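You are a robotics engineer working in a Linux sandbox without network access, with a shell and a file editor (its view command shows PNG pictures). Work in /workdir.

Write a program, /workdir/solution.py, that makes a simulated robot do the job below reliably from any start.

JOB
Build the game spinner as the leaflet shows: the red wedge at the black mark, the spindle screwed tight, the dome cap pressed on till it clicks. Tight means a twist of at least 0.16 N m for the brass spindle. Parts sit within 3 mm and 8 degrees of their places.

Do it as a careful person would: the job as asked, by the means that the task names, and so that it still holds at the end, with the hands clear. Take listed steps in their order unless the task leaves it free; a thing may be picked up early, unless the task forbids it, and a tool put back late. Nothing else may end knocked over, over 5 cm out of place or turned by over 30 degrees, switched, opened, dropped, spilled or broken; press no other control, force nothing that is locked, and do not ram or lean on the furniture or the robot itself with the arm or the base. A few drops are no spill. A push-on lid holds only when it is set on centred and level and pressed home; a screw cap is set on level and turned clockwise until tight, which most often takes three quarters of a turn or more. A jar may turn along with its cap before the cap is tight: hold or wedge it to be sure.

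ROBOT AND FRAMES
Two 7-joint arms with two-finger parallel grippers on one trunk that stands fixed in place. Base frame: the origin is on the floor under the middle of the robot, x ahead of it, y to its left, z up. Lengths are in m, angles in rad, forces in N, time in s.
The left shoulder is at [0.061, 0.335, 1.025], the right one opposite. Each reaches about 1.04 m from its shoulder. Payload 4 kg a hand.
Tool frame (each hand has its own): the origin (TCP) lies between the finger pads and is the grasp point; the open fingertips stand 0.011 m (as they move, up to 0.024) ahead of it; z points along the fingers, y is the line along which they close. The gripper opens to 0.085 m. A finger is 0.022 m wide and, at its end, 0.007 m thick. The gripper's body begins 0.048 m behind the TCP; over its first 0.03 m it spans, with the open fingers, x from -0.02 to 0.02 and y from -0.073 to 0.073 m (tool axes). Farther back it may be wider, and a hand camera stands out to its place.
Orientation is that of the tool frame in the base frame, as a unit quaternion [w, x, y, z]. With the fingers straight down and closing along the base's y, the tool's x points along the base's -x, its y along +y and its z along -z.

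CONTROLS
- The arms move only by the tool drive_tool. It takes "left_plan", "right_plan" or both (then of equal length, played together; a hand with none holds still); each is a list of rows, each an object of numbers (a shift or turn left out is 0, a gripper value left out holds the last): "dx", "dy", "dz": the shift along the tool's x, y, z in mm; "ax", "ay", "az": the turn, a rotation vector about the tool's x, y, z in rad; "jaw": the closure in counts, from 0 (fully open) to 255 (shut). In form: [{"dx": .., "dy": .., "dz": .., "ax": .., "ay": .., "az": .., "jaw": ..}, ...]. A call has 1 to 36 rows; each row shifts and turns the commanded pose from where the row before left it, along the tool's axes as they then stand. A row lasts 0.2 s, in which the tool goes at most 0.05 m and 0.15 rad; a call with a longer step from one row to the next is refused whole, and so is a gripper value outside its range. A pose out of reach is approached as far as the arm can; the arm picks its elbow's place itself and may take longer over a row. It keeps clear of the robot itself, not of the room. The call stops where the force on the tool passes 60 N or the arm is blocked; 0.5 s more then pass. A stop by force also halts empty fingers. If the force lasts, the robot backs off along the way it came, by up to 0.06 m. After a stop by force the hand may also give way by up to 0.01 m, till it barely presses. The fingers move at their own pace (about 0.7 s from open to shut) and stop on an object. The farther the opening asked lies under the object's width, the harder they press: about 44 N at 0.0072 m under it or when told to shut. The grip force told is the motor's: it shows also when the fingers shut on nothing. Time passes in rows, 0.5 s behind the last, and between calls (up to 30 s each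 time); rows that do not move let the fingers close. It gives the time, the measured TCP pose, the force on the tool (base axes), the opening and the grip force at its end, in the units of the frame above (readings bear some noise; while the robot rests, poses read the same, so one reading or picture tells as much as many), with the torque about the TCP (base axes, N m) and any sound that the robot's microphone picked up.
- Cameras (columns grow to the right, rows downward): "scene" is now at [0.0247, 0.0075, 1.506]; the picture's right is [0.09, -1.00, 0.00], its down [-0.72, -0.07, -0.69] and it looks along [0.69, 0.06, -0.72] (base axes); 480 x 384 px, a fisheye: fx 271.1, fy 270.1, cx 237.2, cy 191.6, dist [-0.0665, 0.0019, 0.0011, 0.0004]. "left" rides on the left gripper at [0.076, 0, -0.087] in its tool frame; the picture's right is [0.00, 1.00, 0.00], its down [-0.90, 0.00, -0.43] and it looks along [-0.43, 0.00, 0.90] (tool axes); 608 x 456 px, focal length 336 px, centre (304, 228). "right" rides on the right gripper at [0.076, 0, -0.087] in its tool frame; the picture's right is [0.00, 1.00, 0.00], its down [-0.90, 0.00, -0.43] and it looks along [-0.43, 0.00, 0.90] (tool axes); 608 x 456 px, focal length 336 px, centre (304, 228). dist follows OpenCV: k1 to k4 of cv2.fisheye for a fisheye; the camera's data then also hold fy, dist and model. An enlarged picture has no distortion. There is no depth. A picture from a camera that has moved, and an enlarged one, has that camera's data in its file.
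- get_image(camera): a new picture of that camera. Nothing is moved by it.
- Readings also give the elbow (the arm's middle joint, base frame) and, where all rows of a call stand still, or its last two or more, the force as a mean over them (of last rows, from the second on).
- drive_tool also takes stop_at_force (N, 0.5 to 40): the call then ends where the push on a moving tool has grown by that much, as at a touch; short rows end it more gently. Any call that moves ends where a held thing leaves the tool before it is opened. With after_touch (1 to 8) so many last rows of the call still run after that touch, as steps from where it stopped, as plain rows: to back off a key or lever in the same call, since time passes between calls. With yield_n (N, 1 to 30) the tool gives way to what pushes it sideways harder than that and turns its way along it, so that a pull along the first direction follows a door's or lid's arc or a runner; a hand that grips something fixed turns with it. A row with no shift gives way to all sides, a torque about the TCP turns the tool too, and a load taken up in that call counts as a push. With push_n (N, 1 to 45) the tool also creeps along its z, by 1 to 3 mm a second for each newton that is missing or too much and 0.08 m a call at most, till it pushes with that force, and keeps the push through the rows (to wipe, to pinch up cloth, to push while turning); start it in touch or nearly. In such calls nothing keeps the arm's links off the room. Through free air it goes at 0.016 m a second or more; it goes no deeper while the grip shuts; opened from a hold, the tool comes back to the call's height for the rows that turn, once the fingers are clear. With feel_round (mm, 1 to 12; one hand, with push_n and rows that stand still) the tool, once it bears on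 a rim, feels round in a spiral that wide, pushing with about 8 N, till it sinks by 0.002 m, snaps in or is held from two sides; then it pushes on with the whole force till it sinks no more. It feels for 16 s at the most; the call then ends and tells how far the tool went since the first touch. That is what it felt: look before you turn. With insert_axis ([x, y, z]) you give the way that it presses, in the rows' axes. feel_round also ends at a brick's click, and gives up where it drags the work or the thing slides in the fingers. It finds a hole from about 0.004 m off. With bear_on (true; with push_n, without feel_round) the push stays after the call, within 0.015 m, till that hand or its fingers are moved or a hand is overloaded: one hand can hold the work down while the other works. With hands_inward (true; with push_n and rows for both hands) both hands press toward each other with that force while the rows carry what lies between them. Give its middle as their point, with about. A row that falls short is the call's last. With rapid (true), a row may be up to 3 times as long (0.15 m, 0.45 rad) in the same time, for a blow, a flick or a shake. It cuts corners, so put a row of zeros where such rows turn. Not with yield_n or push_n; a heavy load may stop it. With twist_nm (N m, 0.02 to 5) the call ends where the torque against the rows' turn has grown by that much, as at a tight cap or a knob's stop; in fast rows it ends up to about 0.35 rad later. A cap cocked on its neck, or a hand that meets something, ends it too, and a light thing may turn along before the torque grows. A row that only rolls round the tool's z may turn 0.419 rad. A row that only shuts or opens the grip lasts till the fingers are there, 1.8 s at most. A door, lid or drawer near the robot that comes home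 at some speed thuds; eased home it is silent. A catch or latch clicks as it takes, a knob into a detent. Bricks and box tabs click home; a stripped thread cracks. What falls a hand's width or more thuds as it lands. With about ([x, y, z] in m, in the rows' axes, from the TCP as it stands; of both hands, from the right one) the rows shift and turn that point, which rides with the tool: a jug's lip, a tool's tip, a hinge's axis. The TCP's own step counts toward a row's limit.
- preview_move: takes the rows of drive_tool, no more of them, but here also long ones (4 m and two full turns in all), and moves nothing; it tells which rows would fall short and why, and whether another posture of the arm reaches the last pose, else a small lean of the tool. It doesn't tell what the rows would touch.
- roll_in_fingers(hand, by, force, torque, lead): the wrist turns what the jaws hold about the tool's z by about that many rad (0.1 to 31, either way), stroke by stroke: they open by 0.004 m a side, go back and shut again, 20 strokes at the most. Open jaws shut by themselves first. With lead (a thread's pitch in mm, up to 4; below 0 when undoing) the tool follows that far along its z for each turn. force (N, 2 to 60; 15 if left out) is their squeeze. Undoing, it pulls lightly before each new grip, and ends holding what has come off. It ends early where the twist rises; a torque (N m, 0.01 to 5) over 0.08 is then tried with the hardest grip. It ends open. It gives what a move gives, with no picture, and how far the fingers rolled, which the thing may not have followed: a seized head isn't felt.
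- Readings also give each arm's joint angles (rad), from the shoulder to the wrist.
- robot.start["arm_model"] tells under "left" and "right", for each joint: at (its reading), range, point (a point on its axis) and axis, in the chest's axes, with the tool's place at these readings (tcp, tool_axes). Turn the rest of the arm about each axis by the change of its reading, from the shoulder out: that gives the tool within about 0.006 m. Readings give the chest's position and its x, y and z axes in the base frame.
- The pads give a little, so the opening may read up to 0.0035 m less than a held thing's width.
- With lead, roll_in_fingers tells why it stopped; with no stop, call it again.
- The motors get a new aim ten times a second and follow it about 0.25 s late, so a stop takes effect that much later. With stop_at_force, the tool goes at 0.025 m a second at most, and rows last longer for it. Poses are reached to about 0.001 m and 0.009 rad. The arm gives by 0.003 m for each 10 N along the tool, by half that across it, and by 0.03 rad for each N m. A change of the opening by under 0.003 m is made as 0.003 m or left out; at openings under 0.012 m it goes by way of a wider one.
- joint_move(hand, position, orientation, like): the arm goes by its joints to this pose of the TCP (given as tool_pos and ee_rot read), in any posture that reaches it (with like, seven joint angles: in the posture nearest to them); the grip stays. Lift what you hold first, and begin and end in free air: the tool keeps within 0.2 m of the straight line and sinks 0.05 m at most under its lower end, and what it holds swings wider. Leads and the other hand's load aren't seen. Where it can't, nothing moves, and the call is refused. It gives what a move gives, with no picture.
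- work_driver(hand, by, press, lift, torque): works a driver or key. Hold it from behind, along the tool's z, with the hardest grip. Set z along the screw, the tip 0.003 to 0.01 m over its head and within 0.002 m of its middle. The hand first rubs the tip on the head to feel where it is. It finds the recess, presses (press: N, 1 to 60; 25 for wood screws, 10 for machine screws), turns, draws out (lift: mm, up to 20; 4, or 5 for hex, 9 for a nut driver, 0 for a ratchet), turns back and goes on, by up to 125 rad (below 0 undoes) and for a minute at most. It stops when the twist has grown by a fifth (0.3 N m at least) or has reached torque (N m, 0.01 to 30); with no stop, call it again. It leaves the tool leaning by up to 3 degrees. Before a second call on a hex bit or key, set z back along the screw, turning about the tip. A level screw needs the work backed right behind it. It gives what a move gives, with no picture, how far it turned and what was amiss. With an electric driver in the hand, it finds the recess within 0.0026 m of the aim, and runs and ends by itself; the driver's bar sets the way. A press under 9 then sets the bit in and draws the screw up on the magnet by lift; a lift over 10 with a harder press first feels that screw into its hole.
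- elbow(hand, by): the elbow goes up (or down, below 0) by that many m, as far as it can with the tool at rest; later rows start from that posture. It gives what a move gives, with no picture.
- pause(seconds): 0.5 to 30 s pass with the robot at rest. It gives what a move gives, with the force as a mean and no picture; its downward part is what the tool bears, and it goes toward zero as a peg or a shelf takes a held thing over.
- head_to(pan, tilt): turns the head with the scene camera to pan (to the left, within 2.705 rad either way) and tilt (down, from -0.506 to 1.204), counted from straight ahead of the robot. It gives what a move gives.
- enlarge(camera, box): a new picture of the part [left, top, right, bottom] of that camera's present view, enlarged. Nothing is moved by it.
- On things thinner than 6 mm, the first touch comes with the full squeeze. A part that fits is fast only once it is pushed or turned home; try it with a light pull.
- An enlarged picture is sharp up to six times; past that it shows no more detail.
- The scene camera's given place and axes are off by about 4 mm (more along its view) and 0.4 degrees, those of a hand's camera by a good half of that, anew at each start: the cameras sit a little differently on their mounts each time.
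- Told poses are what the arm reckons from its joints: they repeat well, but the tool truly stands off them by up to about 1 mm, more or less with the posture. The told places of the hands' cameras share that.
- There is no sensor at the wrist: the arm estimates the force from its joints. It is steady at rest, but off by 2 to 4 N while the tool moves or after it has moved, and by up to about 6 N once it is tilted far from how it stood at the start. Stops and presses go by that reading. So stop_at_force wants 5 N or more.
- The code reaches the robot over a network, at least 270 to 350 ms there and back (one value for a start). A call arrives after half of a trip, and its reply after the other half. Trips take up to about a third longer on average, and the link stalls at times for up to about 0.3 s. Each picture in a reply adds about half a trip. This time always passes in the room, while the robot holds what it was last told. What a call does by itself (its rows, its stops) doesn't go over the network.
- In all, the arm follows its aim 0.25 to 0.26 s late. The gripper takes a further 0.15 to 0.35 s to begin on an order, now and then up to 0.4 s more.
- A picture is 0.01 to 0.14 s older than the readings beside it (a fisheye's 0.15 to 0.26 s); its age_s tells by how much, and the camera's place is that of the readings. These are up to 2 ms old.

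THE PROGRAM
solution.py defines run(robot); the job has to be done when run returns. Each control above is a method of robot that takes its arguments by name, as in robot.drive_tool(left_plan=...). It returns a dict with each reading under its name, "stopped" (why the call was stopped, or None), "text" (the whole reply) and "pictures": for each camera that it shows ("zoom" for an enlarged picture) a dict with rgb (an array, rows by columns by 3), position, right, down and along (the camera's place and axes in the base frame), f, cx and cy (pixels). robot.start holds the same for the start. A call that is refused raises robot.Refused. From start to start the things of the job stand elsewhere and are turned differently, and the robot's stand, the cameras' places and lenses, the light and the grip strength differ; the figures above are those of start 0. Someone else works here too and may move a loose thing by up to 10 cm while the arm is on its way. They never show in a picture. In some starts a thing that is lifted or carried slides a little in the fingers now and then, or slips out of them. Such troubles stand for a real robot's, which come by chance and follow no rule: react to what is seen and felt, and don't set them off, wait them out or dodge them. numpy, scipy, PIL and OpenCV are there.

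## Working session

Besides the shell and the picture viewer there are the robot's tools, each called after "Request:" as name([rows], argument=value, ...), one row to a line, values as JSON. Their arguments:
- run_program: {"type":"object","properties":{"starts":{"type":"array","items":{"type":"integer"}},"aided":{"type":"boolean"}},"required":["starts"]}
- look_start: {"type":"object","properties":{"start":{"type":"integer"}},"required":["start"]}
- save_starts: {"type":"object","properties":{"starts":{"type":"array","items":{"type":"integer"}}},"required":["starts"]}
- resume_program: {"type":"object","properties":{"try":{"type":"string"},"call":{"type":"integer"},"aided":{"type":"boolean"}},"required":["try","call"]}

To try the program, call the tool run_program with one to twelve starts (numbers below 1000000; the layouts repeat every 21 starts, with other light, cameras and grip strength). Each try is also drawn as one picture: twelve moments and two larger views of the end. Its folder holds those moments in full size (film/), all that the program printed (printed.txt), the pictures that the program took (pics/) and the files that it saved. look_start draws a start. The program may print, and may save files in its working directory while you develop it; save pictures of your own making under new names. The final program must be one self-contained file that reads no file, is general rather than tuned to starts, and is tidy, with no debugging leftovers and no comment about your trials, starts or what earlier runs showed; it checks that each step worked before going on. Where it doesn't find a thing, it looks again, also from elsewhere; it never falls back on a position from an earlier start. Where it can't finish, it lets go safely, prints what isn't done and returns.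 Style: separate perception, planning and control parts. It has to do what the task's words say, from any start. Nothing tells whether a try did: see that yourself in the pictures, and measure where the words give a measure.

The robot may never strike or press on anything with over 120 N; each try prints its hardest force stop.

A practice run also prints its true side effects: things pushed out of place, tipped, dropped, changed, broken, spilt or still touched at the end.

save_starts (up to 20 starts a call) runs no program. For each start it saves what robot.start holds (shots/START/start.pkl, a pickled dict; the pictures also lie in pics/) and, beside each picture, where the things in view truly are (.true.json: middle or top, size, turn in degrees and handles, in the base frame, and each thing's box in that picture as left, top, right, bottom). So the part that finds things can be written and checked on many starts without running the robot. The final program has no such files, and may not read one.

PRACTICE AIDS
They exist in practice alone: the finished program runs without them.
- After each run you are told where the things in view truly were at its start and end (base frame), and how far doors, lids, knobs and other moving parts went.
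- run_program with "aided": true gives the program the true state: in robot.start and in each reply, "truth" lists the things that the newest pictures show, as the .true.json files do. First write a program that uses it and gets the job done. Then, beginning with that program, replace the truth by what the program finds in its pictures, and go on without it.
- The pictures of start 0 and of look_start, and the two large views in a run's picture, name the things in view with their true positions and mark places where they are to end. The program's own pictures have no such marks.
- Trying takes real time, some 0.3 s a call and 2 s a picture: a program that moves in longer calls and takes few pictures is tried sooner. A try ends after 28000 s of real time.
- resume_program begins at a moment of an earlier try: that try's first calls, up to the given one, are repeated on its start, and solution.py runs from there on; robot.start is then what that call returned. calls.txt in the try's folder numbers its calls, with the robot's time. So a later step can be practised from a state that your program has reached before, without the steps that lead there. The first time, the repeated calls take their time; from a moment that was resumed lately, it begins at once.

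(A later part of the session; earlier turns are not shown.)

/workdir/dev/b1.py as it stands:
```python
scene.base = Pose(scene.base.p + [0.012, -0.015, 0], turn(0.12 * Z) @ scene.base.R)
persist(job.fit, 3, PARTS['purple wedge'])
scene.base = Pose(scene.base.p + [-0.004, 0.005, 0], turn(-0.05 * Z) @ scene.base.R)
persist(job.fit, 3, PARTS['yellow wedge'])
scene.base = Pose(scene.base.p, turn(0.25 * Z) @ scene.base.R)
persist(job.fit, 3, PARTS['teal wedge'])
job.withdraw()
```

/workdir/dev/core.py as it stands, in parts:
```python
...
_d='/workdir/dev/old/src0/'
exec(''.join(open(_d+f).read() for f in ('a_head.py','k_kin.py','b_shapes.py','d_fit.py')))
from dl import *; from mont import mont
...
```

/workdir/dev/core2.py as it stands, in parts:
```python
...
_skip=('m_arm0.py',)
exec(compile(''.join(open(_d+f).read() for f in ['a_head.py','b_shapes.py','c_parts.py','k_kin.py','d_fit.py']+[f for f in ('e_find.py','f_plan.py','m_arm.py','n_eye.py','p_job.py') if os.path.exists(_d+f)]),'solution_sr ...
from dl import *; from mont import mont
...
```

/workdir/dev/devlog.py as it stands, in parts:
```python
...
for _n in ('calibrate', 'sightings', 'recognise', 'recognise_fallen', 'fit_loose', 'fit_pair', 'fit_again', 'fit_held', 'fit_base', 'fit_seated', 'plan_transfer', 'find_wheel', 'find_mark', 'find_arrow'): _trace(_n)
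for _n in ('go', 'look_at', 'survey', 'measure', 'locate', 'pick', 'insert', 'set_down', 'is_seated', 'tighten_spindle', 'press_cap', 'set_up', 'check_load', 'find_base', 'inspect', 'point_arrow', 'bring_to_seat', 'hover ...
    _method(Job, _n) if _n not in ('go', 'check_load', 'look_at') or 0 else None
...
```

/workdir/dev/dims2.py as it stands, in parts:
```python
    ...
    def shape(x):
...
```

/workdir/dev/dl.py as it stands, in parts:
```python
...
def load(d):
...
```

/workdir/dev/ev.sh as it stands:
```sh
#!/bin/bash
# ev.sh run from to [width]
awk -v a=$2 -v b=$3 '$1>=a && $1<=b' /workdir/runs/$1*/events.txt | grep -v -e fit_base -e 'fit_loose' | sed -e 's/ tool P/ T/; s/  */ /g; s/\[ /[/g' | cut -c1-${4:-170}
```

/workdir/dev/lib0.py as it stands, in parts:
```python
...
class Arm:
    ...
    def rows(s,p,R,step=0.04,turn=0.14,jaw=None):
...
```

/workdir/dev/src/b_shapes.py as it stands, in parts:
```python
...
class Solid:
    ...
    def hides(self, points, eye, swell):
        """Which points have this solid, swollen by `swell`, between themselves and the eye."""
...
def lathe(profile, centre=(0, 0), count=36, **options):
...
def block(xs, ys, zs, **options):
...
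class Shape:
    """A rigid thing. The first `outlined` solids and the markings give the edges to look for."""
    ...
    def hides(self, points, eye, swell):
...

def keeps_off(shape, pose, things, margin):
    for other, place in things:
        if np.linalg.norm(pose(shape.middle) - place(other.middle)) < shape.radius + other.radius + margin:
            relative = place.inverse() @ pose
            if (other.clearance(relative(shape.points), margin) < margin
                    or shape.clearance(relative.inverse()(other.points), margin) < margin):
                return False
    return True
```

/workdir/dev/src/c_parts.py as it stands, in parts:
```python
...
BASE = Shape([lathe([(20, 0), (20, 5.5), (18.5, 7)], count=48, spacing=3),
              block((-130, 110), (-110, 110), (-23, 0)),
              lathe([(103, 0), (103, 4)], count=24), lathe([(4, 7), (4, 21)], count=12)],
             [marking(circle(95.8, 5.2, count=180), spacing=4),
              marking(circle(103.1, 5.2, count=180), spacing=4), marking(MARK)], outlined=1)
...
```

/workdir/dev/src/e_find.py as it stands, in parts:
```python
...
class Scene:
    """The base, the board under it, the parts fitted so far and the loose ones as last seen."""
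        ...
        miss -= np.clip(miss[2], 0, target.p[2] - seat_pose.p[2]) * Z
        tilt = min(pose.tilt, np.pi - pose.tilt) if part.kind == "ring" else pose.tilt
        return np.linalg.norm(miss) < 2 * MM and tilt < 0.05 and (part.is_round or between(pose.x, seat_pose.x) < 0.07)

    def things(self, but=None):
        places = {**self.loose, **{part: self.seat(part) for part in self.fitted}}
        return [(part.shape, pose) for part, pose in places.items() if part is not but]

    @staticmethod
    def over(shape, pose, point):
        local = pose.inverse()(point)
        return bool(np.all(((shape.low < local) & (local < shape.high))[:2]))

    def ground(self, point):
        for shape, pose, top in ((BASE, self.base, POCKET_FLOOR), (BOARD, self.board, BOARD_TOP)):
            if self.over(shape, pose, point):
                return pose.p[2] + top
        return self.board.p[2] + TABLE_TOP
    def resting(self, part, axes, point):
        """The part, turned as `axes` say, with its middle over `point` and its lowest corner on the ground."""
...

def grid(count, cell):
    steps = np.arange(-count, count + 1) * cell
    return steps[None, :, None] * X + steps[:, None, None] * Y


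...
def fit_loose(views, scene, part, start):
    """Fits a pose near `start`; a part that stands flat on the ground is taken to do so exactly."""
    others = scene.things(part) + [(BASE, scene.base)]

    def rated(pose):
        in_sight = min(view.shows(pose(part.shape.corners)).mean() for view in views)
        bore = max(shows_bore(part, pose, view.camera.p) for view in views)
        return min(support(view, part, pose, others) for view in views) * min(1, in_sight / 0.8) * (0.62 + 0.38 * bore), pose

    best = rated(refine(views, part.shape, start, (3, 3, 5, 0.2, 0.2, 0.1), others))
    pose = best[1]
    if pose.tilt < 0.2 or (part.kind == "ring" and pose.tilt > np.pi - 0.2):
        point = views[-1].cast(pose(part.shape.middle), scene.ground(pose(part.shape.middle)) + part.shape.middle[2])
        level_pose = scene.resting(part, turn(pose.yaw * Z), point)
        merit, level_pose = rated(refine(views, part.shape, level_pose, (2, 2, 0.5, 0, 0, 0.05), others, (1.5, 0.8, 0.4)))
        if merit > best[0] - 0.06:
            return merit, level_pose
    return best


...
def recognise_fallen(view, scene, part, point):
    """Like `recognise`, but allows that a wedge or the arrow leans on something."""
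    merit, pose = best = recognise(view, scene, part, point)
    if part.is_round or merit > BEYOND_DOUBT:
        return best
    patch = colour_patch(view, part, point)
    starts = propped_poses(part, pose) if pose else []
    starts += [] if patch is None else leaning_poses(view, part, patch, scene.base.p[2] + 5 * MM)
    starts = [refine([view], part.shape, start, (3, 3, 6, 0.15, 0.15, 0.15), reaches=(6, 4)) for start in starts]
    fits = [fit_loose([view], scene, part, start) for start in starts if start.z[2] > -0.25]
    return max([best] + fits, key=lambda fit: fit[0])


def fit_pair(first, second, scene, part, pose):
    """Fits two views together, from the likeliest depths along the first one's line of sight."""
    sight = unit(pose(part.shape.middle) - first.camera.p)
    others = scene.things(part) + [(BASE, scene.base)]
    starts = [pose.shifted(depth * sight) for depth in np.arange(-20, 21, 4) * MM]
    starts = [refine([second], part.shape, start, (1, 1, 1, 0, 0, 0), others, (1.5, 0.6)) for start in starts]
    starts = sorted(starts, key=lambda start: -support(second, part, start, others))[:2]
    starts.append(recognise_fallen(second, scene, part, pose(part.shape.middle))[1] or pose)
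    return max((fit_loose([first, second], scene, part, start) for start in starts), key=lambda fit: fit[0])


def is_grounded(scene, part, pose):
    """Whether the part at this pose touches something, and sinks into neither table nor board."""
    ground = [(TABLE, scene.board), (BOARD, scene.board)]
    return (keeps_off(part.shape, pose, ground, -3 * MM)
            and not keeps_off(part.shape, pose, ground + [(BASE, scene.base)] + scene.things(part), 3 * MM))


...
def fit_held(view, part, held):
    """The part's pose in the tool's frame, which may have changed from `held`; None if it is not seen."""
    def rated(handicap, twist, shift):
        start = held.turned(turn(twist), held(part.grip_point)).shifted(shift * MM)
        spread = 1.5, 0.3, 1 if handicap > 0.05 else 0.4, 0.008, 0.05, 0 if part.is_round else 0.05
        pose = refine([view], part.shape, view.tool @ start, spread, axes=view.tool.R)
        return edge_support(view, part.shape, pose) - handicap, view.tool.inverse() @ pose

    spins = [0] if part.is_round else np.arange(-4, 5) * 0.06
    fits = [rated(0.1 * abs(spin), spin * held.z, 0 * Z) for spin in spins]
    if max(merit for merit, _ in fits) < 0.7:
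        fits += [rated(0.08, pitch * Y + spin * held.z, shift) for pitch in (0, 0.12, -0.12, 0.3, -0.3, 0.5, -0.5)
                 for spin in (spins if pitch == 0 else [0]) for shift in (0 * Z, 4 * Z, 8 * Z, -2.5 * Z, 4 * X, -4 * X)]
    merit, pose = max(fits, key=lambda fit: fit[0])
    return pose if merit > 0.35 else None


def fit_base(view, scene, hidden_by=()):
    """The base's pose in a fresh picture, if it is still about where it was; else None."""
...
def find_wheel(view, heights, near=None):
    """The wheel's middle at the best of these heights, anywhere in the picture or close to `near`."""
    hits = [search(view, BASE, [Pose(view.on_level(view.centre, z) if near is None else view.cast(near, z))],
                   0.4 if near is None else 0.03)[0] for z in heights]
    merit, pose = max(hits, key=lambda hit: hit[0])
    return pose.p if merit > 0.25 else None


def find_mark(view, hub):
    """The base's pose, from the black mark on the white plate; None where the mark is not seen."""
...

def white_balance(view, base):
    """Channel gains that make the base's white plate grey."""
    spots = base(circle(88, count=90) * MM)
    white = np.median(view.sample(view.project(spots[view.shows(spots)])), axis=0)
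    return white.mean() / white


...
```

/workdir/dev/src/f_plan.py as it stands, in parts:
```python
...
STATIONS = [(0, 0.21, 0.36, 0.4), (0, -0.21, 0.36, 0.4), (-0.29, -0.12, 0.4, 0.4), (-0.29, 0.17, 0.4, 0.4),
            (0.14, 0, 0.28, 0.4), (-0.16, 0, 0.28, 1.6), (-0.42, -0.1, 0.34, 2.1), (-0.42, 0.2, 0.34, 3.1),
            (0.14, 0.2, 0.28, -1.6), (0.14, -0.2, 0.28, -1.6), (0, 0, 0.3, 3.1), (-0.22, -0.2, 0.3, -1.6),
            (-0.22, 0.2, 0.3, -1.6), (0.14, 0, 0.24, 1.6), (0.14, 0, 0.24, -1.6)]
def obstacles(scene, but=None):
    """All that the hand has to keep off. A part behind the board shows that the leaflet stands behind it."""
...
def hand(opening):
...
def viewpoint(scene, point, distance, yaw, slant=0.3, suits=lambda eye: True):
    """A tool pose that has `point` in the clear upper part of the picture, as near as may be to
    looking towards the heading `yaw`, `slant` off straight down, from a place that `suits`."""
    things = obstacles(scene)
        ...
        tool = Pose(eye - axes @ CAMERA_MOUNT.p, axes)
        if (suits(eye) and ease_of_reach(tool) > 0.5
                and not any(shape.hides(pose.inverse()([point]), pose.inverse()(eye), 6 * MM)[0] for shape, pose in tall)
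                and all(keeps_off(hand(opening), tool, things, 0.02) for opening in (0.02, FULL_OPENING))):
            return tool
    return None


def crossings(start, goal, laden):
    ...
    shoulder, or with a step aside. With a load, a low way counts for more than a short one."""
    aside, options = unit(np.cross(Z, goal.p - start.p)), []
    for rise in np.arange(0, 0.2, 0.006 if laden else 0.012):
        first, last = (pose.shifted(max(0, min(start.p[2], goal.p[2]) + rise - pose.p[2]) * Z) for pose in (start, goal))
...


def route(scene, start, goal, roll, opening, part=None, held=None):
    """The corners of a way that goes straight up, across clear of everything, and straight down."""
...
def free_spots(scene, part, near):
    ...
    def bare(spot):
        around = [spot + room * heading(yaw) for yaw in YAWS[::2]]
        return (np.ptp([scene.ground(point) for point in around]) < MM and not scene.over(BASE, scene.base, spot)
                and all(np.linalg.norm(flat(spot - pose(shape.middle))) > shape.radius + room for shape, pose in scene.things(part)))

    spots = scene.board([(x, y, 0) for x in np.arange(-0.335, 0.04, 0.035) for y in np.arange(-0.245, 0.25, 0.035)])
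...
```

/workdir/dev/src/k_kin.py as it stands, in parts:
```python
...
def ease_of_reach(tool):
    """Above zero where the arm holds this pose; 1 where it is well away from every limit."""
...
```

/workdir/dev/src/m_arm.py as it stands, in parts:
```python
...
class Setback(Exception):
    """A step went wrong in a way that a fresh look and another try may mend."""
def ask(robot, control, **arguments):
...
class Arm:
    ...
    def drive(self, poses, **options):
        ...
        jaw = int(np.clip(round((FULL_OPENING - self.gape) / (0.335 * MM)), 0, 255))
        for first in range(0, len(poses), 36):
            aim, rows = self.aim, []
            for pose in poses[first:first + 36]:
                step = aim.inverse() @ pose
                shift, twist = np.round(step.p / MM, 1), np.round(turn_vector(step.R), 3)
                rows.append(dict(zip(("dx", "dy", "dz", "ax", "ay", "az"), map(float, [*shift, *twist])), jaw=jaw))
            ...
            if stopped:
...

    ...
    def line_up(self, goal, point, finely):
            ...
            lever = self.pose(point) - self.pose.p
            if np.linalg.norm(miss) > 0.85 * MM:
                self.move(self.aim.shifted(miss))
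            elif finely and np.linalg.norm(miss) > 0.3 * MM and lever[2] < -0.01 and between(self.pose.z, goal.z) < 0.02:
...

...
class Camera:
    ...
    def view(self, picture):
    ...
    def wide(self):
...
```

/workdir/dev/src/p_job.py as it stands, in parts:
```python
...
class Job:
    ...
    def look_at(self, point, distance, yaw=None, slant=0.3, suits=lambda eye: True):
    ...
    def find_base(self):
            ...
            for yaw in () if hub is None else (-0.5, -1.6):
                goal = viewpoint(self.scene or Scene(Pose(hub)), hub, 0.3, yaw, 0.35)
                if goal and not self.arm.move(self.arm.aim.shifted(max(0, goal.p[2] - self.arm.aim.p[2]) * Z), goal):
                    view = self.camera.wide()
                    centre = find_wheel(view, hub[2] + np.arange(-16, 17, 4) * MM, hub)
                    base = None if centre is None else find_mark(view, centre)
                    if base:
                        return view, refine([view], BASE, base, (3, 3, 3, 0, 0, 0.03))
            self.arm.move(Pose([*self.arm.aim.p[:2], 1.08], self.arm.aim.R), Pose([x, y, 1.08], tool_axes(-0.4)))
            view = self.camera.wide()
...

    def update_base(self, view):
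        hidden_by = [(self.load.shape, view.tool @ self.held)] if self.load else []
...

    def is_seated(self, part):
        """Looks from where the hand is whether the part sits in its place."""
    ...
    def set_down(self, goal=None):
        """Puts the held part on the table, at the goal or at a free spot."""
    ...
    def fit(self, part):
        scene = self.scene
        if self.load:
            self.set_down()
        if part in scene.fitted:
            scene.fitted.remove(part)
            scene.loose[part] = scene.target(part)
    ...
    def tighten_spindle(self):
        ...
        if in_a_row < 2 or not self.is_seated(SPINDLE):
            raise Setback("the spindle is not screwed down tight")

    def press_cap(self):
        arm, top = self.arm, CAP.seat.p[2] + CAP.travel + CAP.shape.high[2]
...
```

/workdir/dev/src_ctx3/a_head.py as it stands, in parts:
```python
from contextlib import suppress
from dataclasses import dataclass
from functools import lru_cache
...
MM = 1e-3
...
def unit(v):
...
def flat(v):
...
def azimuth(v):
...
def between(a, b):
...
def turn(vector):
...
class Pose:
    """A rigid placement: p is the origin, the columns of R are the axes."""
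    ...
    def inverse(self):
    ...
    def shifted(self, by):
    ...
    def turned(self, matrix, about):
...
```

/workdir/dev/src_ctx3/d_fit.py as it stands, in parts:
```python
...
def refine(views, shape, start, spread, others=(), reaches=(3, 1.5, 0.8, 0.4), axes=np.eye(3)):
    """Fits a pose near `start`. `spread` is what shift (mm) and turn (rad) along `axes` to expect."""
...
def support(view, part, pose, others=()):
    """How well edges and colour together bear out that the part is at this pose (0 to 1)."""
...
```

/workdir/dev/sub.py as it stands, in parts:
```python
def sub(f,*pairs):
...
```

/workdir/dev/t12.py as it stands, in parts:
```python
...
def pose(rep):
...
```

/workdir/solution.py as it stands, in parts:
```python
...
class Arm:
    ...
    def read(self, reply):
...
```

```bash
cd /workdir/dev; python3 - <<'EOF'
import pickle,glob,numpy as np
np.set_printoptions(precision=3,suppress=True,linewidth=200)
log=pickle.load(open(glob.glob('/workdir/runs/022*')[0]+'/log.pkl','rb'))
for e in log:
    if e[1]=='drive_tool' and 39<=e[0]<=47:
        r=e[3]; rows=e[2]['left_plan']
        print(e[0],len(rows),rows[-1],r['left_tool_pos'],np.array(r['left_joint angles']),r['stopped'])
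EOF
./ev.sh 022 60 76 150
```

```text
39 18 {'dx': 0.0, 'dy': -0.0, 'dz': 0.0, 'ax': -0.0, 'ay': 0.0, 'az': 0.0, 'jaw': 255} [0.7028, 0.4391, 0.8347] [-0.288  1.037 -0.33   0.892  0.3    1.255  1.117] None
43 36 {'dx': 3.1, 'dy': -5.5, 'dz': 0.0, 'ax': -0.0, 'ay': -0.0, 'az': -0.137, 'jaw': 255} [0.7027, 0.438, 1.0536] [-0.176  1.068 -0.293  0.07   0.288  2.007  1.253] None
45 13 {'dx': 0.0, 'dy': 0.0, 'dz': -0.0, 'ax': -0.0, 'ay': -0.0, 'az': 0.0, 'jaw': 255} [0.4448, 0.3696, 0.7984] [-0.468  0.646 -0.522  2.021  0.557  0.62   1.649] None
47 2 {'dx': 0.0, 'dy': 0.0, 'dz': -0.0, 'ax': -0.0, 'ay': 0.0, 'az': -0.0, 'jaw': 255} [0.4448, 0.3696, 0.7947] [-0.464  0.653 -0.517  2.023  0.565  0.611  1.651] None
 61 fit_held ['yellow wedge'] -> P([54.9 31.9 34.7] z[0. 0. -1.] y-149.9) (0.1s)
 63 find_wheel [] -> [799. 442. 700.] (0.8s)
 65 find_wheel [] -> None (0.1s)
 67 find_wheel [] -> None (0.1s)
 69 find_wheel [] -> [700. 372. 784.] (0.9s)
 71 find_wheel [] -> [704. 370. 784.] (0.1s)
 71 find_mark [] -> P([704.2 370.2 784. ] z[0. 0. 1.] y0.0) (0.0s)
 71 find_base [] -> (., P([704.4 369.9 783.7] z[0. 0. 1.] y-0.0)) T([681.4 383.2 985.2] z[0.07 -0.05 -1. ] y150.9) open 14.1
 73 fit_held ['yellow wedge'] -> P([55.9 30.5 31.8] z[-0. 0. -1.] y-151.3) (1.0s)
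```

```bash
cd /workdir/dev; cat > _e.py <<'EOF'
from sub import sub
sub('m_arm.py',
('''        for first in range(0, len(poses), 36):
            aim, rows = self.aim, []
''','''        for first in range(0, len(poses), 36):
            if first and np.linalg.norm(poses[first - 1].p - self.aim.p) > 8 * MM:
                return "the arm fell short"
            aim, rows = self.aim, []
'''))
sub('e_find.py',
('def white_balance(','def white_balance(','''def find_wheel_and_mark(view, heights, near=None):
    """The base's pose, whichever way it is turned; None where the wheel or its mark is not seen."""
    hub = find_wheel(view, heights, near)
    base = None if hub is None else find_mark(view, hub)
    return base and refine([view], BASE, base, (3, 3, 3 if len(heights) > 1 else 0.2, 0, 0, 0.03))


'''))
sub('p_job.py',
('''                goal = viewpoint(self.scene or Scene(Pose(hub)), hub, 0.3, yaw, 0.35)
''','''                goal = viewpoint(Scene(Pose(hub)), hub, 0.3, yaw, 0.35)
'''),
('''                    centre = find_wheel(view, hub[2] + np.arange(-16, 17, 4) * MM, hub)
                    base = None if centre is None else find_mark(view, centre)
                    if base:
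                        return view, refine([view], BASE, base, (3, 3, 3, 0, 0, 0.03))
''','''                    base = find_wheel_and_mark(view, hub[2] + np.arange(-16, 17, 4) * MM, hub)
                    if base:
                        return view, base
'''),
('    def update_base(self, view):','    def is_seated','''    def find_base_again(self):
        """Takes the base's pose afresh from its wheel and its mark, as it may have been moved or turned."""
        for turn_by in (0, 1.5, 1.5, 1.5):
            self.look_at(self.scene.base.p, 0.27, azimuth(-self.arm.pose.x) + turn_by, 0.15)
            base = find_wheel_and_mark(self.camera.wide(), self.scene.base.p[2:])
            if base:
                self.scene.base = base
                return
        raise Setback("the spinner's base is no longer seen")

    def update_base(self, view):
        hidden_by = [(self.load.shape, view.tool @ self.held)] if self.load else []
        base = fit_base(view, self.scene, hidden_by)
        if base:
            self.scene.base = base
        else:
            self.find_base_again()

'''),
('''        if self.load:
            self.set_down()
        if part in scene.fitted:''','''        if self.load:
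            self.set_down()
            self.find_base_again()
        if part in scene.fitted:'''),
('''            raise Setback("the spindle is not screwed down tight")
''','''            raise Setback("the spindle is not screwed down tight")
        self.find_base_again()
'''))
sub('/workdir/dev/devlog.py',("'find_base', 'inspect'","'find_base', 'find_base_again', 'inspect'"))
EOF
python3 _e.py; python3 mkres.py 021_start53 112 b1.py
```

```text
['purple wedge', 'teal wedge', 'red wedge', 'orange wedge', 'blue wedge', 'arrow', 'yellow wedge', 'pink wedge', 'green wedge', 'bush', 'dome cap', 'collar'] 1
```

Request:
resume_program(try="021_start53", call=112)

```text
start 53: the program ran to its end; ended at 784 s after 124 calls; force stops 0; side effects: none; picture: runs/023_start53/film.png
truly, at the start (base frame, m): spinner base middle [0.695, 0.37, 0.783], turned -90.0 degrees; red game wedge middle [0.687, 0.542, 0.774], turned -90.0 degrees; teal game wedge middle [0.792, 0.198, 0.774], turned -90.0 degrees; yellow game wedge middle [0.687, 0.102, 0.774], turned -90.0 degrees; purple game wedge middle [0.829, 0.633, 0.774], turned -94.0 degrees; green game wedge middle [0.792, 0.102, 0.774], turned -90.0 degrees; pink game wedge middle [0.687, 0.198, 0.774], turned -90.0 degrees; blue game wedge middle [0.792, 0.542, 0.774], turned -90.0 degrees; orange game wedge middle [0.687, 0.638, 0.774], turned -90.0 degrees; nylon bush middle [0.58, 0.171, 0.766], turned -90.0 degrees; spinner arrow middle [0.58, 0.592, 0.767], turned -90.0 degrees; top collar middle [0.392, 0.14, 0.754], turned 31.0 degrees; brass spindle middle [0.495, 0.178, 0.763], turned 93.0 degrees; dome cap middle [0.58, 0.079, 0.771], turned -90.0 degrees; spinner board middle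 [0.69, 0.37, 0.755], turned -90.0 degrees
truly, at the end (base frame, m): spinner base middle [0.695, 0.37, 0.783], turned -90.0 degrees; red game wedge middle [0.687, 0.542, 0.774], turned -90.0 degrees; teal game wedge middle [0.664, 0.411, 0.796], turned 45.0 degrees; yellow game wedge middle [0.705, 0.428, 0.796], turned 1.0 degrees; purple game wedge middle [0.746, 0.41, 0.796], turned -45.0 degrees; green game wedge middle [0.792, 0.102, 0.774], turned -90.0 degrees; pink game wedge middle [0.687, 0.198, 0.774], turned -90.0 degrees; blue game wedge middle [0.792, 0.542, 0.774], turned -90.0 degrees; orange game wedge middle [0.687, 0.638, 0.774], turned -90.0 degrees; spinner arrow middle [0.58, 0.592, 0.767], turned -90.0 degrees; brass spindle middle [0.705, 0.37, 0.825], turned 90.0 degrees; dome cap middle [0.58, 0.079, 0.771], turned -90.0 degrees; spinner board middle [0.69, 0.37, 0.755], turned -90.0 degrees; spinner leaflet middle [0.984, 0.37, 0.883], turned -90.0 degrees
94 teal wedge insert: the part does not go into its place
cpu 21 s
```

```bash
cd /workdir/dev; rm -rf src_ctx5; cp -r src src_ctx5; cat > mk.sh <<'EOF'
#!/bin/bash
cd /workdir/dev
python3 - "$@" <<'PY'
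import sys
parts=[open(f'src/{n}.py').read().strip('\n') for n in 'a_head b_shapes c_parts k_kin d_fit e_find f_plan m_arm p_job'.split()]
parts+=[open(f).read().strip('\n') for f in sys.argv[1:]]
open('../solution.py','w').write('\n\n\n'.join(parts)+'\n')
PY
python3 -m py_compile ../solution.py
EOF
./mk.sh; cat > lint.py <<'EOF'
import ast,re,collections
s=open('/workdir/solution.py').read(); t=ast.parse(s)
used=collections.Counter(n.id for n in ast.walk(t) if isinstance(n,ast.Name) and isinstance(n.ctx,ast.Load))
used.update(n.attr for n in ast.walk(t) if isinstance(n,ast.Attribute) and isinstance(n.ctx,ast.Load))
for n in ast.walk(t):
    if isinstance(n,(ast.FunctionDef,ast.ClassDef)) and not used[n.name] and not n.name.startswith('__'): print('unused def',n.name)
    if isinstance(n,ast.Attribute) and isinstance(n.ctx,ast.Store) and not used[n.attr]: print('unused attr',n.attr)
    if isinstance(n,ast.Name) and isinstance(n.ctx,ast.Store) and not used[n.id] and n.id!='_': print('unused name',n.id,n.lineno)
    if isinstance(n,ast.FunctionDef):
        loads={m.id for m in ast.walk(n) if isinstance(m,ast.Name) and isinstance(m.ctx,ast.Load)}
        for a in n.args.args:
            if a.arg not in loads and a.arg!='self': print('unused arg',n.name,a.arg)
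        for m in ast.walk(n):
            if isinstance(m,ast.Name) and isinstance(m.ctx,ast.Store) and m.id not in loads and m.id!='_': print('unused local',n.name,m.id)
for i,l in enumerate(s.split('\n'),1):
    if len(l)>120: print(i,len(l),l.strip())
print('triple blanks',len(re.findall(r'\n{4,}',s)),'lines',s.count('\n'))
EOF
python3 lint.py
```

```text
unused def run
345 129 body = [block((-20, 20), (-73, 73), (-78, -48), spacing=8), lathe([(48, -330), (48, -135), (39, -78)], count=12, spacing=15),
724 125 return min(support(view, part, pose, others) for view in views) * min(1, in_sight / 0.8) * (0.62 + 0.38 * bore), pose
731 122 merit, level_pose = rated(refine(views, part.shape, level_pose, (2, 2, 0.5, 0, 0, 0.05), others, (1.5, 0.8, 0.4)))
838 128 pose = refine([view], part.shape, pose, (3, 3, 0.3, 0.005, 0.005, 0 if part.is_round and pose.tilt < 0.1 else 0.04), others)
977 121 and not any(shape.hides(pose.inverse()([point]), pose.inverse()(eye), 6 * MM)[0] for shape, pose in tall)
988 121 first, last = (pose.shifted(max(0, min(start.p[2], goal.p[2]) + rise - pose.p[2]) * Z) for pose in (start, goal))
1077 133 and all(np.linalg.norm(flat(spot - pose(shape.middle))) > shape.radius + room for shape, pose in scene.things(part)))
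1237 121 self.read(ask(self.robot, "joint_move", hand=self.side, position=position, orientation=orientation, like=joints))
1252 124 """Brings `point` (tool frame) over its place at the goal; `finely` takes up the last half millimetre by leaning."""
1259 121 elif finely and np.linalg.norm(miss) > 0.3 * MM and lever[2] < -0.01 and between(self.pose.z, goal.z) < 0.02:
1327 123 first, *corners = route(self.scene, arm.aim, goal, arm.roll, max(arm.opening, gape or 0), self.load, self.held)
1424 134 merit, pose = max(fit_loose([first], scene, part, guess), recognise_fallen(first, scene, part, point), key=lambda fit: fit[0])
1443 124 stations = [(x, y, 0.34, None)] + sorted(STATIONS, key=lambda station: np.hypot(station[0] - x, station[1] - y))
1540 124 if ease_of_reach(tool) < -0.1 or not keeps_off(hand(part.gape), tool.shifted(slack), obstacles(scene, part), 0):
1607 122 """Brings the upright hand `lift` above that height on the spindle's axis. Gives the tool's pose at the height."""
triple blanks 1 lines 1711
```

```bash
cd /workdir/dev; cat > _e.py <<'EOF'
from sub import sub
import re
sub('a_head.py',('from contextlib import suppress\n','''"""Builds the game spinner of the leaflet, with the left arm and its hand camera.

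Perception fits models of the base and the parts to the edges in the camera's pictures.
Planning chooses viewpoints, grips, places and ways that keep clear of all that was seen.
Control goes through the leaflet's steps; it checks each one and repeats it after a setback.
"""
from contextlib import suppress
'''))
sub('b_shapes.py',('''


def keeps_off(shape, pose, things, margin):
''','''

def keeps_off(shape, pose, things, margin):
    """Whether the shape at this pose stays `margin` off all the things, each a (shape, pose)."""
'''))
sub('k_kin.py',('''    body = [block((-20, 20), (-73, 73), (-78, -48), spacing=8), lathe([(48, -330), (48, -135), (39, -78)], count=12, spacing=15),
            block((30, 96), (-24, 24), (-125, -93), spacing=8), block((30, 82), (-46, 46), (-175, -135), spacing=10)]
    return Shape(pads + links + body)
''','''    body = [block((-20, 20), (-73, 73), (-78, -48), spacing=8),
            lathe([(48, -330), (48, -135), (39, -78)], count=12, spacing=15)]
    camera = [block((30, 96), (-24, 24), (-125, -93), spacing=8), block((30, 82), (-46, 46), (-175, -135), spacing=10)]
    return Shape(pads + links + body + camera)
'''))
s=open('src/e_find.py').read()
s=s.replace('scene.things(part) + [(BASE, scene.base)]','scene.surroundings(part)').replace('ground + [(BASE, scene.base)] + scene.things(part)','ground + scene.surroundings(part)')
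open('src/e_find.py','w').write(s)
sub('e_find.py',
('''    @staticmethod
    def over(''','''    def surroundings(self, part):
        return self.things(part) + [(BASE, self.base)]

    @staticmethod
    def over('''),
('def grid(count, cell):','''def best_of(fits):
    """The best of these fits, each a (merit, pose)."""
    return max(fits, key=lambda fit: fit[0])


def grid(count, cell):'''),
('''        return min(support(view, part, pose, others) for view in views) * min(1, in_sight / 0.8) * (0.62 + 0.38 * bore), pose
''','''        merit = min(support(view, part, pose, others) for view in views)
        return merit * min(1, in_sight / 0.8) * (0.62 + 0.38 * bore), pose
'''),
('''        level_pose = scene.resting(part, turn(pose.yaw * Z), point)
        merit, level_pose = rated(refine(views, part.shape, level_pose, (2, 2, 0.5, 0, 0, 0.05), others, (1.5, 0.8, 0.4)))
        if merit > best[0] - 0.06:
            return merit, level_pose
''','''        start = scene.resting(part, turn(pose.yaw * Z), point)
        merit, pose = rated(refine(views, part.shape, start, (2, 2, 0.5, 0, 0, 0.05), others, (1.5, 0.8, 0.4)))
        if merit > best[0] - 0.06:
            return merit, pose
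'''),
('''    fits = [fit_loose([view], scene, part, start) for start in starts if start.z[2] > -0.25]
    return max([best] + fits, key=lambda fit: fit[0])
''','''    return best_of([best] + [fit_loose([view], scene, part, start) for start in starts if start.z[2] > -0.25])
'''),
('max((fit_loose([first, second], scene, part, start) for start in starts), key=lambda fit: fit[0])','best_of(fit_loose([first, second], scene, part, start) for start in starts)'),
('''    pose = refine([view], part.shape, pose, (3, 3, 0.3, 0.005, 0.005, 0 if part.is_round and pose.tilt < 0.1 else 0.04), others)
''','''    spread = 3, 3, 0.3, 0.005, 0.005, 0 if part.is_round and pose.tilt < 0.1 else 0.04
    pose = refine([view], part.shape, pose, spread, others)
'''),
('    merit, pose = max(fits, key=lambda fit: fit[0])\n','    merit, pose = best_of(fits)\n'),
('    merit, pose = max(hits, key=lambda hit: hit[0])\n','    merit, pose = best_of(hits)\n'),
)
sub('f_plan.py',
('''        if (suits(eye) and ease_of_reach(tool) > 0.5
                and not any(shape.hides(pose.inverse()([point]), pose.inverse()(eye), 6 * MM)[0] for shape, pose in tall)
''','''        hidden = (shape.hides(pose.inverse()([point]), pose.inverse()(eye), 6 * MM)[0] for shape, pose in tall)
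        if (suits(eye) and ease_of_reach(tool) > 0.5 and not any(hidden)
'''),
('''    aside, options = unit(np.cross(Z, goal.p - start.p)), []
''','''    lowest, aside, options = min(start.p[2], goal.p[2]), unit(np.cross(Z, goal.p - start.p)), []
'''),
('max(0, min(start.p[2], goal.p[2]) + rise - pose.p[2])','max(0, lowest + rise - pose.p[2])'),
('''        return (np.ptp([scene.ground(point) for point in around]) < MM and not scene.over(BASE, scene.base, spot)
                and all(np.linalg.norm(flat(spot - pose(shape.middle))) > shape.radius + room for shape, pose in scene.things(part)))
''','''        gaps = (np.linalg.norm(flat(spot - pose(shape.middle))) - shape.radius for shape, pose in scene.things(part))
        return (np.ptp([scene.ground(point) for point in around]) < MM and not scene.over(BASE, scene.base, spot)
                and all(gap > room for gap in gaps))
'''))
sub('m_arm.py',
('''        self.read(ask(self.robot, "joint_move", hand=self.side, position=position, orientation=orientation, like=joints))
''','''        self.read(ask(self.robot, "joint_move", hand=self.side, position=position, orientation=orientation,
                      like=joints))
'''),
('''over its place at the goal; `finely` takes up the last half millimetre by leaning."""
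''','''over its place at the goal. `finely` takes up by leaning
        what is too little for the arm to follow."""
'''),
('''            if np.linalg.norm(miss) > 0.85 * MM:
''','''            can_lean = finely and lever[2] < -0.01 and between(self.pose.z, goal.z) < 0.02
            if np.linalg.norm(miss) > 0.85 * MM:
'''),
('elif finely and np.linalg.norm(miss) > 0.3 * MM and lever[2] < -0.01 and between(self.pose.z, goal.z) < 0.02:','elif np.linalg.norm(miss) > 0.3 * MM and can_lean:'))
sub('p_job.py',
('''            first, *corners = route(self.scene, arm.aim, goal, arm.roll, max(arm.opening, gape or 0), self.load, self.held)
''','''            opening = max(arm.opening, gape or 0)
            first, *corners = route(self.scene, arm.aim, goal, arm.roll, opening, self.load, self.held)
'''),
('max(fit_loose([first], scene, part, guess), recognise_fallen(first, scene, part, point), key=lambda fit: fit[0])','best_of([fit_loose([first], scene, part, guess), recognise_fallen(first, scene, part, point)])'),
('''            stations = [(x, y, 0.34, None)] + sorted(STATIONS, key=lambda station: np.hypot(station[0] - x, station[1] - y))
''','''            stations = sorted([(x, y, 0.34, None), *STATIONS], key=lambda place: np.hypot(place[0] - x, place[1] - y))
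'''),
('''            if ease_of_reach(tool) < -0.1 or not keeps_off(hand(part.gape), tool.shifted(slack), obstacles(scene, part), 0):
''','''            if (ease_of_reach(tool) < -0.1
                    or not keeps_off(hand(part.gape), tool.shifted(slack), obstacles(scene, part), 0)):
'''),
('''"""Brings the upright hand `lift` above that height on the spindle's axis. Gives the tool's pose at the height."""''','''"""Brings the upright hand `lift` above a height on the spindle's axis. Gives its pose at that height."""'''))
EOF
python3 _e.py; ./mk.sh; python3 lint.py; ./mk.sh devlog.py
```

```text
unused def run
triple blanks 0 lines 1733
```

Request:
run_program(starts=[84,90,91,93,94,95])

```text
start 84: the program ran to its end; ended at 1058 s after 375 calls; force stops 0; side effects: none; picture: runs/024_start84/film.png
truly, at the start (base frame, m): spinner base middle [0.695, 0.37, 0.783], turned -90.0 degrees; red game wedge middle [0.687, 0.542, 0.774], turned -90.0 degrees; teal game wedge middle [0.792, 0.198, 0.774], turned -90.0 degrees; yellow game wedge middle [0.687, 0.102, 0.774], turned -90.0 degrees; purple game wedge middle [0.792, 0.638, 0.774], turned -90.0 degrees; green game wedge middle [0.792, 0.102, 0.774], turned -90.0 degrees; pink game wedge middle [0.687, 0.198, 0.774], turned -90.0 degrees; blue game wedge middle [0.792, 0.542, 0.774], turned -90.0 degrees; orange game wedge middle [0.687, 0.638, 0.774], turned -90.0 degrees; nylon bush middle [0.534, 0.342, 0.762], turned -178.0 degrees; spinner arrow middle [0.58, 0.592, 0.767], turned -90.0 degrees; top collar middle [0.485, 0.187, 0.754], turned 148.0 degrees; brass spindle middle [0.58, 0.22, 0.795], turned -90.0 degrees; dome cap middle [0.388, 0.279, 0.76], turned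 130.0 degrees; spinner board middle [0.69, 0.37, 0.755], turned -90.0 degrees
truly, at the end (base frame, m): spinner base middle [0.695, 0.37, 0.783], turned -90.0 degrees; red game wedge middle [0.648, 0.37, 0.796], turned 90.0 degrees; teal game wedge middle [0.665, 0.411, 0.796], turned 45.0 degrees; yellow game wedge middle [0.705, 0.428, 0.796], turned 0.0 degrees; purple game wedge middle [0.746, 0.411, 0.796], turned -45.0 degrees; green game wedge middle [0.763, 0.37, 0.796], turned -90.0 degrees; pink game wedge middle [0.747, 0.329, 0.796], turned -135.0 degrees; blue game wedge middle [0.705, 0.312, 0.796], turned 180.0 degrees; orange game wedge middle [0.664, 0.329, 0.796], turned 135.0 degrees; nylon bush middle [0.705, 0.37, 0.82], turned 10.0 degrees; spinner arrow middle [0.706, 0.37, 0.831], turned -90.0 degrees; top collar middle [0.706, 0.37, 0.842], turned 157.0 degrees; brass spindle middle [0.705, 0.37, 0.825], turned -75.0 degrees; dome cap middle [0.705, 0.37, 0.86], turned -170.0 degrees; spinner board middle [0.69, 0.37, 0.755], turned -90.0 degrees; spinner leaflet middle [0.972, 0.398, 0.883], turned -87.0 degrees
cpu 201 s

start 90: the program ran to its end; ended at 1123 s after 398 calls; force stops 0; side effects: none; picture: runs/024_start90/film.png
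truly, at the start (base frame, m): spinner base middle [0.661, 0.359, 0.783], turned -91.0 degrees; red game wedge middle [0.655, 0.531, 0.774], turned -91.0 degrees; teal game wedge middle [0.756, 0.186, 0.774], turned -91.0 degrees; yellow game wedge middle [0.65, 0.091, 0.774], turned -91.0 degrees; purple game wedge middle [0.761, 0.626, 0.774], turned -91.0 degrees; green game wedge middle [0.755, 0.09, 0.774], turned -91.0 degrees; pink game wedge middle [0.651, 0.187, 0.774], turned -91.0 degrees; blue game wedge middle [0.76, 0.53, 0.774], turned -91.0 degrees; orange game wedge middle [0.656, 0.627, 0.774], turned -91.0 degrees; nylon bush middle [0.421, 0.084, 0.755], turned 14.0 degrees; spinner arrow middle [0.548, 0.582, 0.767], turned -91.0 degrees; top collar middle [0.543, 0.115, 0.765], turned -91.0 degrees; brass spindle middle [0.471, 0.275, 0.763], turned 133.0 degrees; dome cap middle [0.543, 0.069, 0.771], turned -91.0 degrees; spinner board middle [0.656, 0.359, 0.755], turned -91.0 degrees
truly, at the end (base frame, m): spinner base middle [0.66, 0.359, 0.783], turned -91.0 degrees; red game wedge middle [0.611, 0.36, 0.796], turned 90.0 degrees; teal game wedge middle [0.629, 0.401, 0.796], turned 44.0 degrees; yellow game wedge middle [0.671, 0.417, 0.796], turned -1.0 degrees; purple game wedge middle [0.711, 0.399, 0.796], turned -46.0 degrees; green game wedge middle [0.728, 0.359, 0.796], turned -91.0 degrees; pink game wedge middle [0.71, 0.318, 0.796], turned -136.0 degrees; blue game wedge middle [0.669, 0.301, 0.796], turned 179.0 degrees; orange game wedge middle [0.628, 0.319, 0.796], turned 134.0 degrees; nylon bush middle [0.67, 0.359, 0.82], turned 59.0 degrees; spinner arrow middle [0.67, 0.358, 0.831], turned -91.0 degrees;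 top collar middle [0.67, 0.36, 0.842], turned -61.0 degrees; brass spindle middle [0.67, 0.359, 0.825], turned -129.0 degrees; dome cap middle [0.67, 0.359, 0.86], turned -47.0 degrees; spinner board middle [0.656, 0.359, 0.755], turned -91.0 degrees; spinner leaflet middle [0.934, 0.37, 0.883], turned -90.0 degrees
cpu 243 s

start 91: the program ran to its end; ended at 1076 s after 396 calls; force stops 0; side effects: none; picture: runs/024_start91/film.png
truly, at the start (base frame, m): spinner base middle [0.662, 0.365, 0.783], turned -91.0 degrees; red game wedge middle [0.658, 0.537, 0.774], turned -91.0 degrees; teal game wedge middle [0.754, 0.19, 0.774], turned -91.0 degrees; yellow game wedge middle [0.647, 0.097, 0.774], turned -91.0 degrees; purple game wedge middle [0.766, 0.63, 0.774], turned -91.0 degrees; green game wedge middle [0.752, 0.094, 0.774], turned -91.0 degrees; pink game wedge middle [0.649, 0.193, 0.774], turned -91.0 degrees; blue game wedge middle [0.763, 0.534, 0.774], turned -91.0 degrees; orange game wedge middle [0.661, 0.633, 0.774], turned -91.0 degrees; nylon bush middle [0.512, 0.338, 0.766], turned 40.0 degrees; spinner arrow middle [0.552, 0.589, 0.767], turned -91.0 degrees; top collar middle [0.435, 0.378, 0.754], turned 13.0 degrees; brass spindle middle [0.449, 0.213, 0.763], turned -126.0 degrees; dome cap middle [0.379, 0.101, 0.76], turned 3.0 degrees; spinner board middle [0.657, 0.365, 0.755], turned -91.0 degrees
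truly, at the end (base frame, m): spinner base middle [0.662, 0.365, 0.783], turned -92.0 degrees; red game wedge middle [0.613, 0.367, 0.796], turned 88.0 degrees; teal game wedge middle [0.632, 0.407, 0.796], turned 43.0 degrees; yellow game wedge middle [0.674, 0.423, 0.796], turned -1.0 degrees; purple game wedge middle [0.714, 0.405, 0.796], turned -47.0 degrees; green game wedge middle [0.729, 0.364, 0.796], turned -92.0 degrees; pink game wedge middle [0.711, 0.323, 0.796], turned -137.0 degrees; blue game wedge middle [0.67, 0.307, 0.796], turned 178.0 degrees; orange game wedge middle [0.63, 0.326, 0.796], turned 133.0 degrees; nylon bush middle [0.672, 0.366, 0.82], turned -52.0 degrees; spinner arrow middle [0.671, 0.365, 0.831], turned -92.0 degrees; top collar middle [0.672, 0.366, 0.842], turned 35.0 degrees; brass spindle middle [0.672, 0.365, 0.825], turned 122.0 degrees; dome cap middle [0.672, 0.365, 0.86], turned 47.0 degrees; spinner board middle [0.657, 0.365, 0.755], turned -91.0 degrees; spinner leaflet middle [0.934, 0.37, 0.883], turned -90.0 degrees
342 collar pick: the part is no longer where it was
cpu 246 s

start 93: the program ran to its end; ended at 1022 s after 371 calls; force stops 0; side effects: none; picture: runs/024_start93/film.png
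truly, at the start (base frame, m): spinner base middle [0.595, 0.37, 0.783], turned -90.0 degrees; red game wedge middle [0.587, 0.542, 0.774], turned -90.0 degrees; teal game wedge middle [0.692, 0.198, 0.774], turned -90.0 degrees; yellow game wedge middle [0.587, 0.102, 0.774], turned -90.0 degrees; purple game wedge middle [0.692, 0.638, 0.774], turned -90.0 degrees; green game wedge middle [0.692, 0.102, 0.774], turned -90.0 degrees; pink game wedge middle [0.587, 0.198, 0.774], turned -90.0 degrees; blue game wedge middle [0.707, 0.545, 0.774], turned -70.0 degrees; orange game wedge middle [0.587, 0.638, 0.774], turned -90.0 degrees; nylon bush middle [0.391, 0.194, 0.755], turned -102.0 degrees; spinner arrow middle [0.48, 0.592, 0.767], turned -90.0 degrees; top collar middle [0.384, 0.093, 0.754], turned -13.0 degrees; brass spindle middle [0.419, 0.316, 0.763], turned 60.0 degrees; dome cap middle [0.358, 0.244, 0.76], turned 36.0 degrees; spinner board middle [0.59, 0.37, 0.755], turned -90.0 degrees; spinner leaflet middle [0.87, 0.387, 0.883], turned -90.0 degrees
truly, at the end (base frame, m): spinner base middle [0.596, 0.37, 0.783], turned -90.0 degrees; red game wedge middle [0.547, 0.37, 0.796], turned 89.0 degrees; teal game wedge middle [0.565, 0.411, 0.796], turned 45.0 degrees; yellow game wedge middle [0.606, 0.428, 0.796], turned 0.0 degrees; purple game wedge middle [0.647, 0.412, 0.796], turned -45.0 degrees; green game wedge middle [0.663, 0.37, 0.796], turned -90.0 degrees; pink game wedge middle [0.647, 0.329, 0.796], turned -135.0 degrees; blue game wedge middle [0.606, 0.312, 0.796], turned -180.0 degrees; orange game wedge middle [0.565, 0.33, 0.796], turned 135.0 degrees; nylon bush middle [0.606, 0.37, 0.82], turned -72.0 degrees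; spinner arrow middle [0.606, 0.37, 0.831], turned -90.0 degrees; top collar middle [0.606, 0.371, 0.842], turned 31.0 degrees; brass spindle middle [0.606, 0.37, 0.825], turned -74.0 degrees; dome cap middle [0.606, 0.37, 0.86], turned -9.0 degrees; spinner board middle [0.59, 0.37, 0.755], turned -90.0 degrees; spinner leaflet middle [0.87, 0.387, 0.883], turned -90.0 degrees
cpu 201 s

start 94: the program ran to its end; ended at 1086 s after 376 calls; force stops 0; side effects: none; picture: runs/024_start94/film.png
truly, at the start (base frame, m): spinner base middle [0.645, 0.37, 0.783], turned -90.0 degrees; red game wedge middle [0.637, 0.542, 0.774], turned -90.0 degrees; teal game wedge middle [0.742, 0.198, 0.774], turned -90.0 degrees; yellow game wedge middle [0.637, 0.102, 0.774], turned -90.0 degrees; purple game wedge middle [0.742, 0.638, 0.774], turned -90.0 degrees; green game wedge middle [0.742, 0.102, 0.774], turned -90.0 degrees; pink game wedge middle [0.637, 0.198, 0.774], turned -90.0 degrees; blue game wedge middle [0.742, 0.542, 0.774], turned -90.0 degrees; orange game wedge middle [0.637, 0.638, 0.774], turned -90.0 degrees; nylon bush middle [0.45, 0.394, 0.755], turned -144.0 degrees; spinner arrow middle [0.53, 0.592, 0.767], turned -90.0 degrees; top collar middle [0.452, 0.126, 0.754], turned -92.0 degrees; brass spindle middle [0.42, 0.329, 0.763], turned -52.0 degrees; dome cap middle [0.448, 0.216, 0.76], turned -132.0 degrees; spinner board middle [0.64, 0.37, 0.755], turned -90.0 degrees
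truly, at the end (base frame, m): spinner base middle [0.645, 0.371, 0.783], turned -90.0 degrees; red game wedge middle [0.596, 0.371, 0.796], turned 89.0 degrees; teal game wedge middle [0.614, 0.412, 0.796], turned 44.0 degrees; yellow game wedge middle [0.655, 0.429, 0.796], turned 0.0 degrees; purple game wedge middle [0.696, 0.412, 0.796], turned -45.0 degrees; green game wedge middle [0.713, 0.371, 0.796], turned -90.0 degrees; pink game wedge middle [0.696, 0.33, 0.796], turned -135.0 degrees; blue game wedge middle [0.654, 0.313, 0.796], turned 180.0 degrees; orange game wedge middle [0.614, 0.33, 0.796], turned 135.0 degrees; nylon bush middle [0.655, 0.371, 0.82], turned -144.0 degrees; spinner arrow middle [0.654, 0.371, 0.831], turned -90.0 degrees; top collar middle [0.655, 0.371, 0.842], turned -62.0 degrees; brass spindle middle [0.655, 0.371, 0.825], turned -6.0 degrees; dome cap middle [0.655, 0.371, 0.86], turned -102.0 degrees; spinner board middle [0.64, 0.37, 0.755], turned -90.0 degrees; spinner leaflet middle [0.918, 0.392, 0.883], turned -90.0 degrees
cpu 216 s

start 95: the program ran to its end; ended at 1039 s after 389 calls; force stops 0; side effects: none; picture: runs/024_start95/film.png
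truly, at the start (base frame, m): spinner base middle [0.695, 0.37, 0.783], turned -90.0 degrees; red game wedge middle [0.687, 0.542, 0.774], turned -90.0 degrees; teal game wedge middle [0.792, 0.198, 0.774], turned -90.0 degrees; yellow game wedge middle [0.687, 0.102, 0.774], turned -90.0 degrees; purple game wedge middle [0.829, 0.634, 0.774], turned -94.0 degrees; green game wedge middle [0.792, 0.102, 0.774], turned -90.0 degrees; pink game wedge middle [0.687, 0.198, 0.774], turned -90.0 degrees; blue game wedge middle [0.792, 0.542, 0.774], turned -90.0 degrees; orange game wedge middle [0.687, 0.638, 0.774], turned -90.0 degrees; nylon bush middle [0.58, 0.171, 0.766], turned -90.0 degrees; spinner arrow middle [0.58, 0.592, 0.767], turned -90.0 degrees; top collar middle [0.392, 0.14, 0.754], turned 31.0 degrees; brass spindle middle [0.495, 0.178, 0.763], turned 93.0 degrees; dome cap middle [0.58, 0.079, 0.771], turned -90.0 degrees; spinner board middle [0.69, 0.37, 0.755], turned -90.0 degrees
truly, at the end (base frame, m): spinner base middle [0.696, 0.37, 0.783], turned -90.0 degrees; red game wedge middle [0.647, 0.371, 0.796], turned 89.0 degrees; teal game wedge middle [0.665, 0.411, 0.796], turned 45.0 degrees; yellow game wedge middle [0.706, 0.428, 0.796], turned 0.0 degrees; purple game wedge middle [0.746, 0.411, 0.796], turned -45.0 degrees; green game wedge middle [0.764, 0.371, 0.796], turned -90.0 degrees; pink game wedge middle [0.747, 0.329, 0.796], turned -134.0 degrees; blue game wedge middle [0.706, 0.312, 0.796], turned 180.0 degrees; orange game wedge middle [0.665, 0.329, 0.796], turned 135.0 degrees; nylon bush middle [0.706, 0.37, 0.82], turned -59.0 degrees; spinner arrow middle [0.706, 0.371, 0.831], turned -90.0 degrees; top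 collar middle [0.706, 0.37, 0.842], turned 75.0 degrees; brass spindle middle [0.706, 0.37, 0.825], turned 103.0 degrees; dome cap middle [0.706, 0.37, 0.86], turned -57.0 degrees; spinner board middle [0.69, 0.37, 0.755], turned -90.0 degrees; spinner leaflet middle [0.984, 0.37, 0.883], turned -90.0 degrees
cpu 235 s
```

```bash
cd /workdir/dev; ./mk.sh; for d in ../runs/024_*; do echo $(basename $d) torque:$(grep -c 'rose to the torque' $d/events.txt) heard:$(grep heard $d/events.txt | sed 's/ *[0-9]* heard//' | sort | uniq -c | tr '\n' ';' | tr -s ' ') feel:$(grep -c feel_in $d/events.txt) again:$(grep -c find_base_again $d/events.txt); done; grep 'stopped' ../runs/024_start95/events.txt | cut -c1-190 | head -6; ls ../pics ../runs | head -70 | tr '\n' ' '
```

```text
024_start84 torque:2 heard: 1 snap; feel:5 again:1
024_start90 torque:2 heard: 1 snap; feel:4 again:1
024_start91 torque:2 heard: 1 snap; feel:0 again:1
024_start93 torque:2 heard: 1 snap; feel:5 again:1
024_start94 torque:2 heard: 1 snap; feel:4 again:1
024_start95 torque:2 heard: 1 snap; feel:1 again:1
 125 stopped: the twist at the wrist rose to the torque asked for
 126 stopped: the twist at the wrist rose to the torque asked for
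 217 stopped: stopped in row 3 (left hand): it sank and bears again, or is held from two sides; the commanded pose is now the measured one
../pics:  ../runs: 003_start0 004_start0 005_start1 006_start1 007_start0 007_start12 007_start16 007_start19 007_start20 007_start7 008_start0 009_start0 010_start0 011_start0 012_start0 013_start0 014_start0 015_start0 015_start12 015_start16 015_start7 016_start56 016_start58 016_start61 016_start62 017_start58 018_start43 018_start44 018_start45 018_start46 018_start47 018_start50 018_start59 018_start79 019_start59 020_start48 020_start51 020_start52 021_start53 021_start54 022_start53 023_start53 024_start84 024_start90 024_start91 024_start93 024_start94 024_start95 
```

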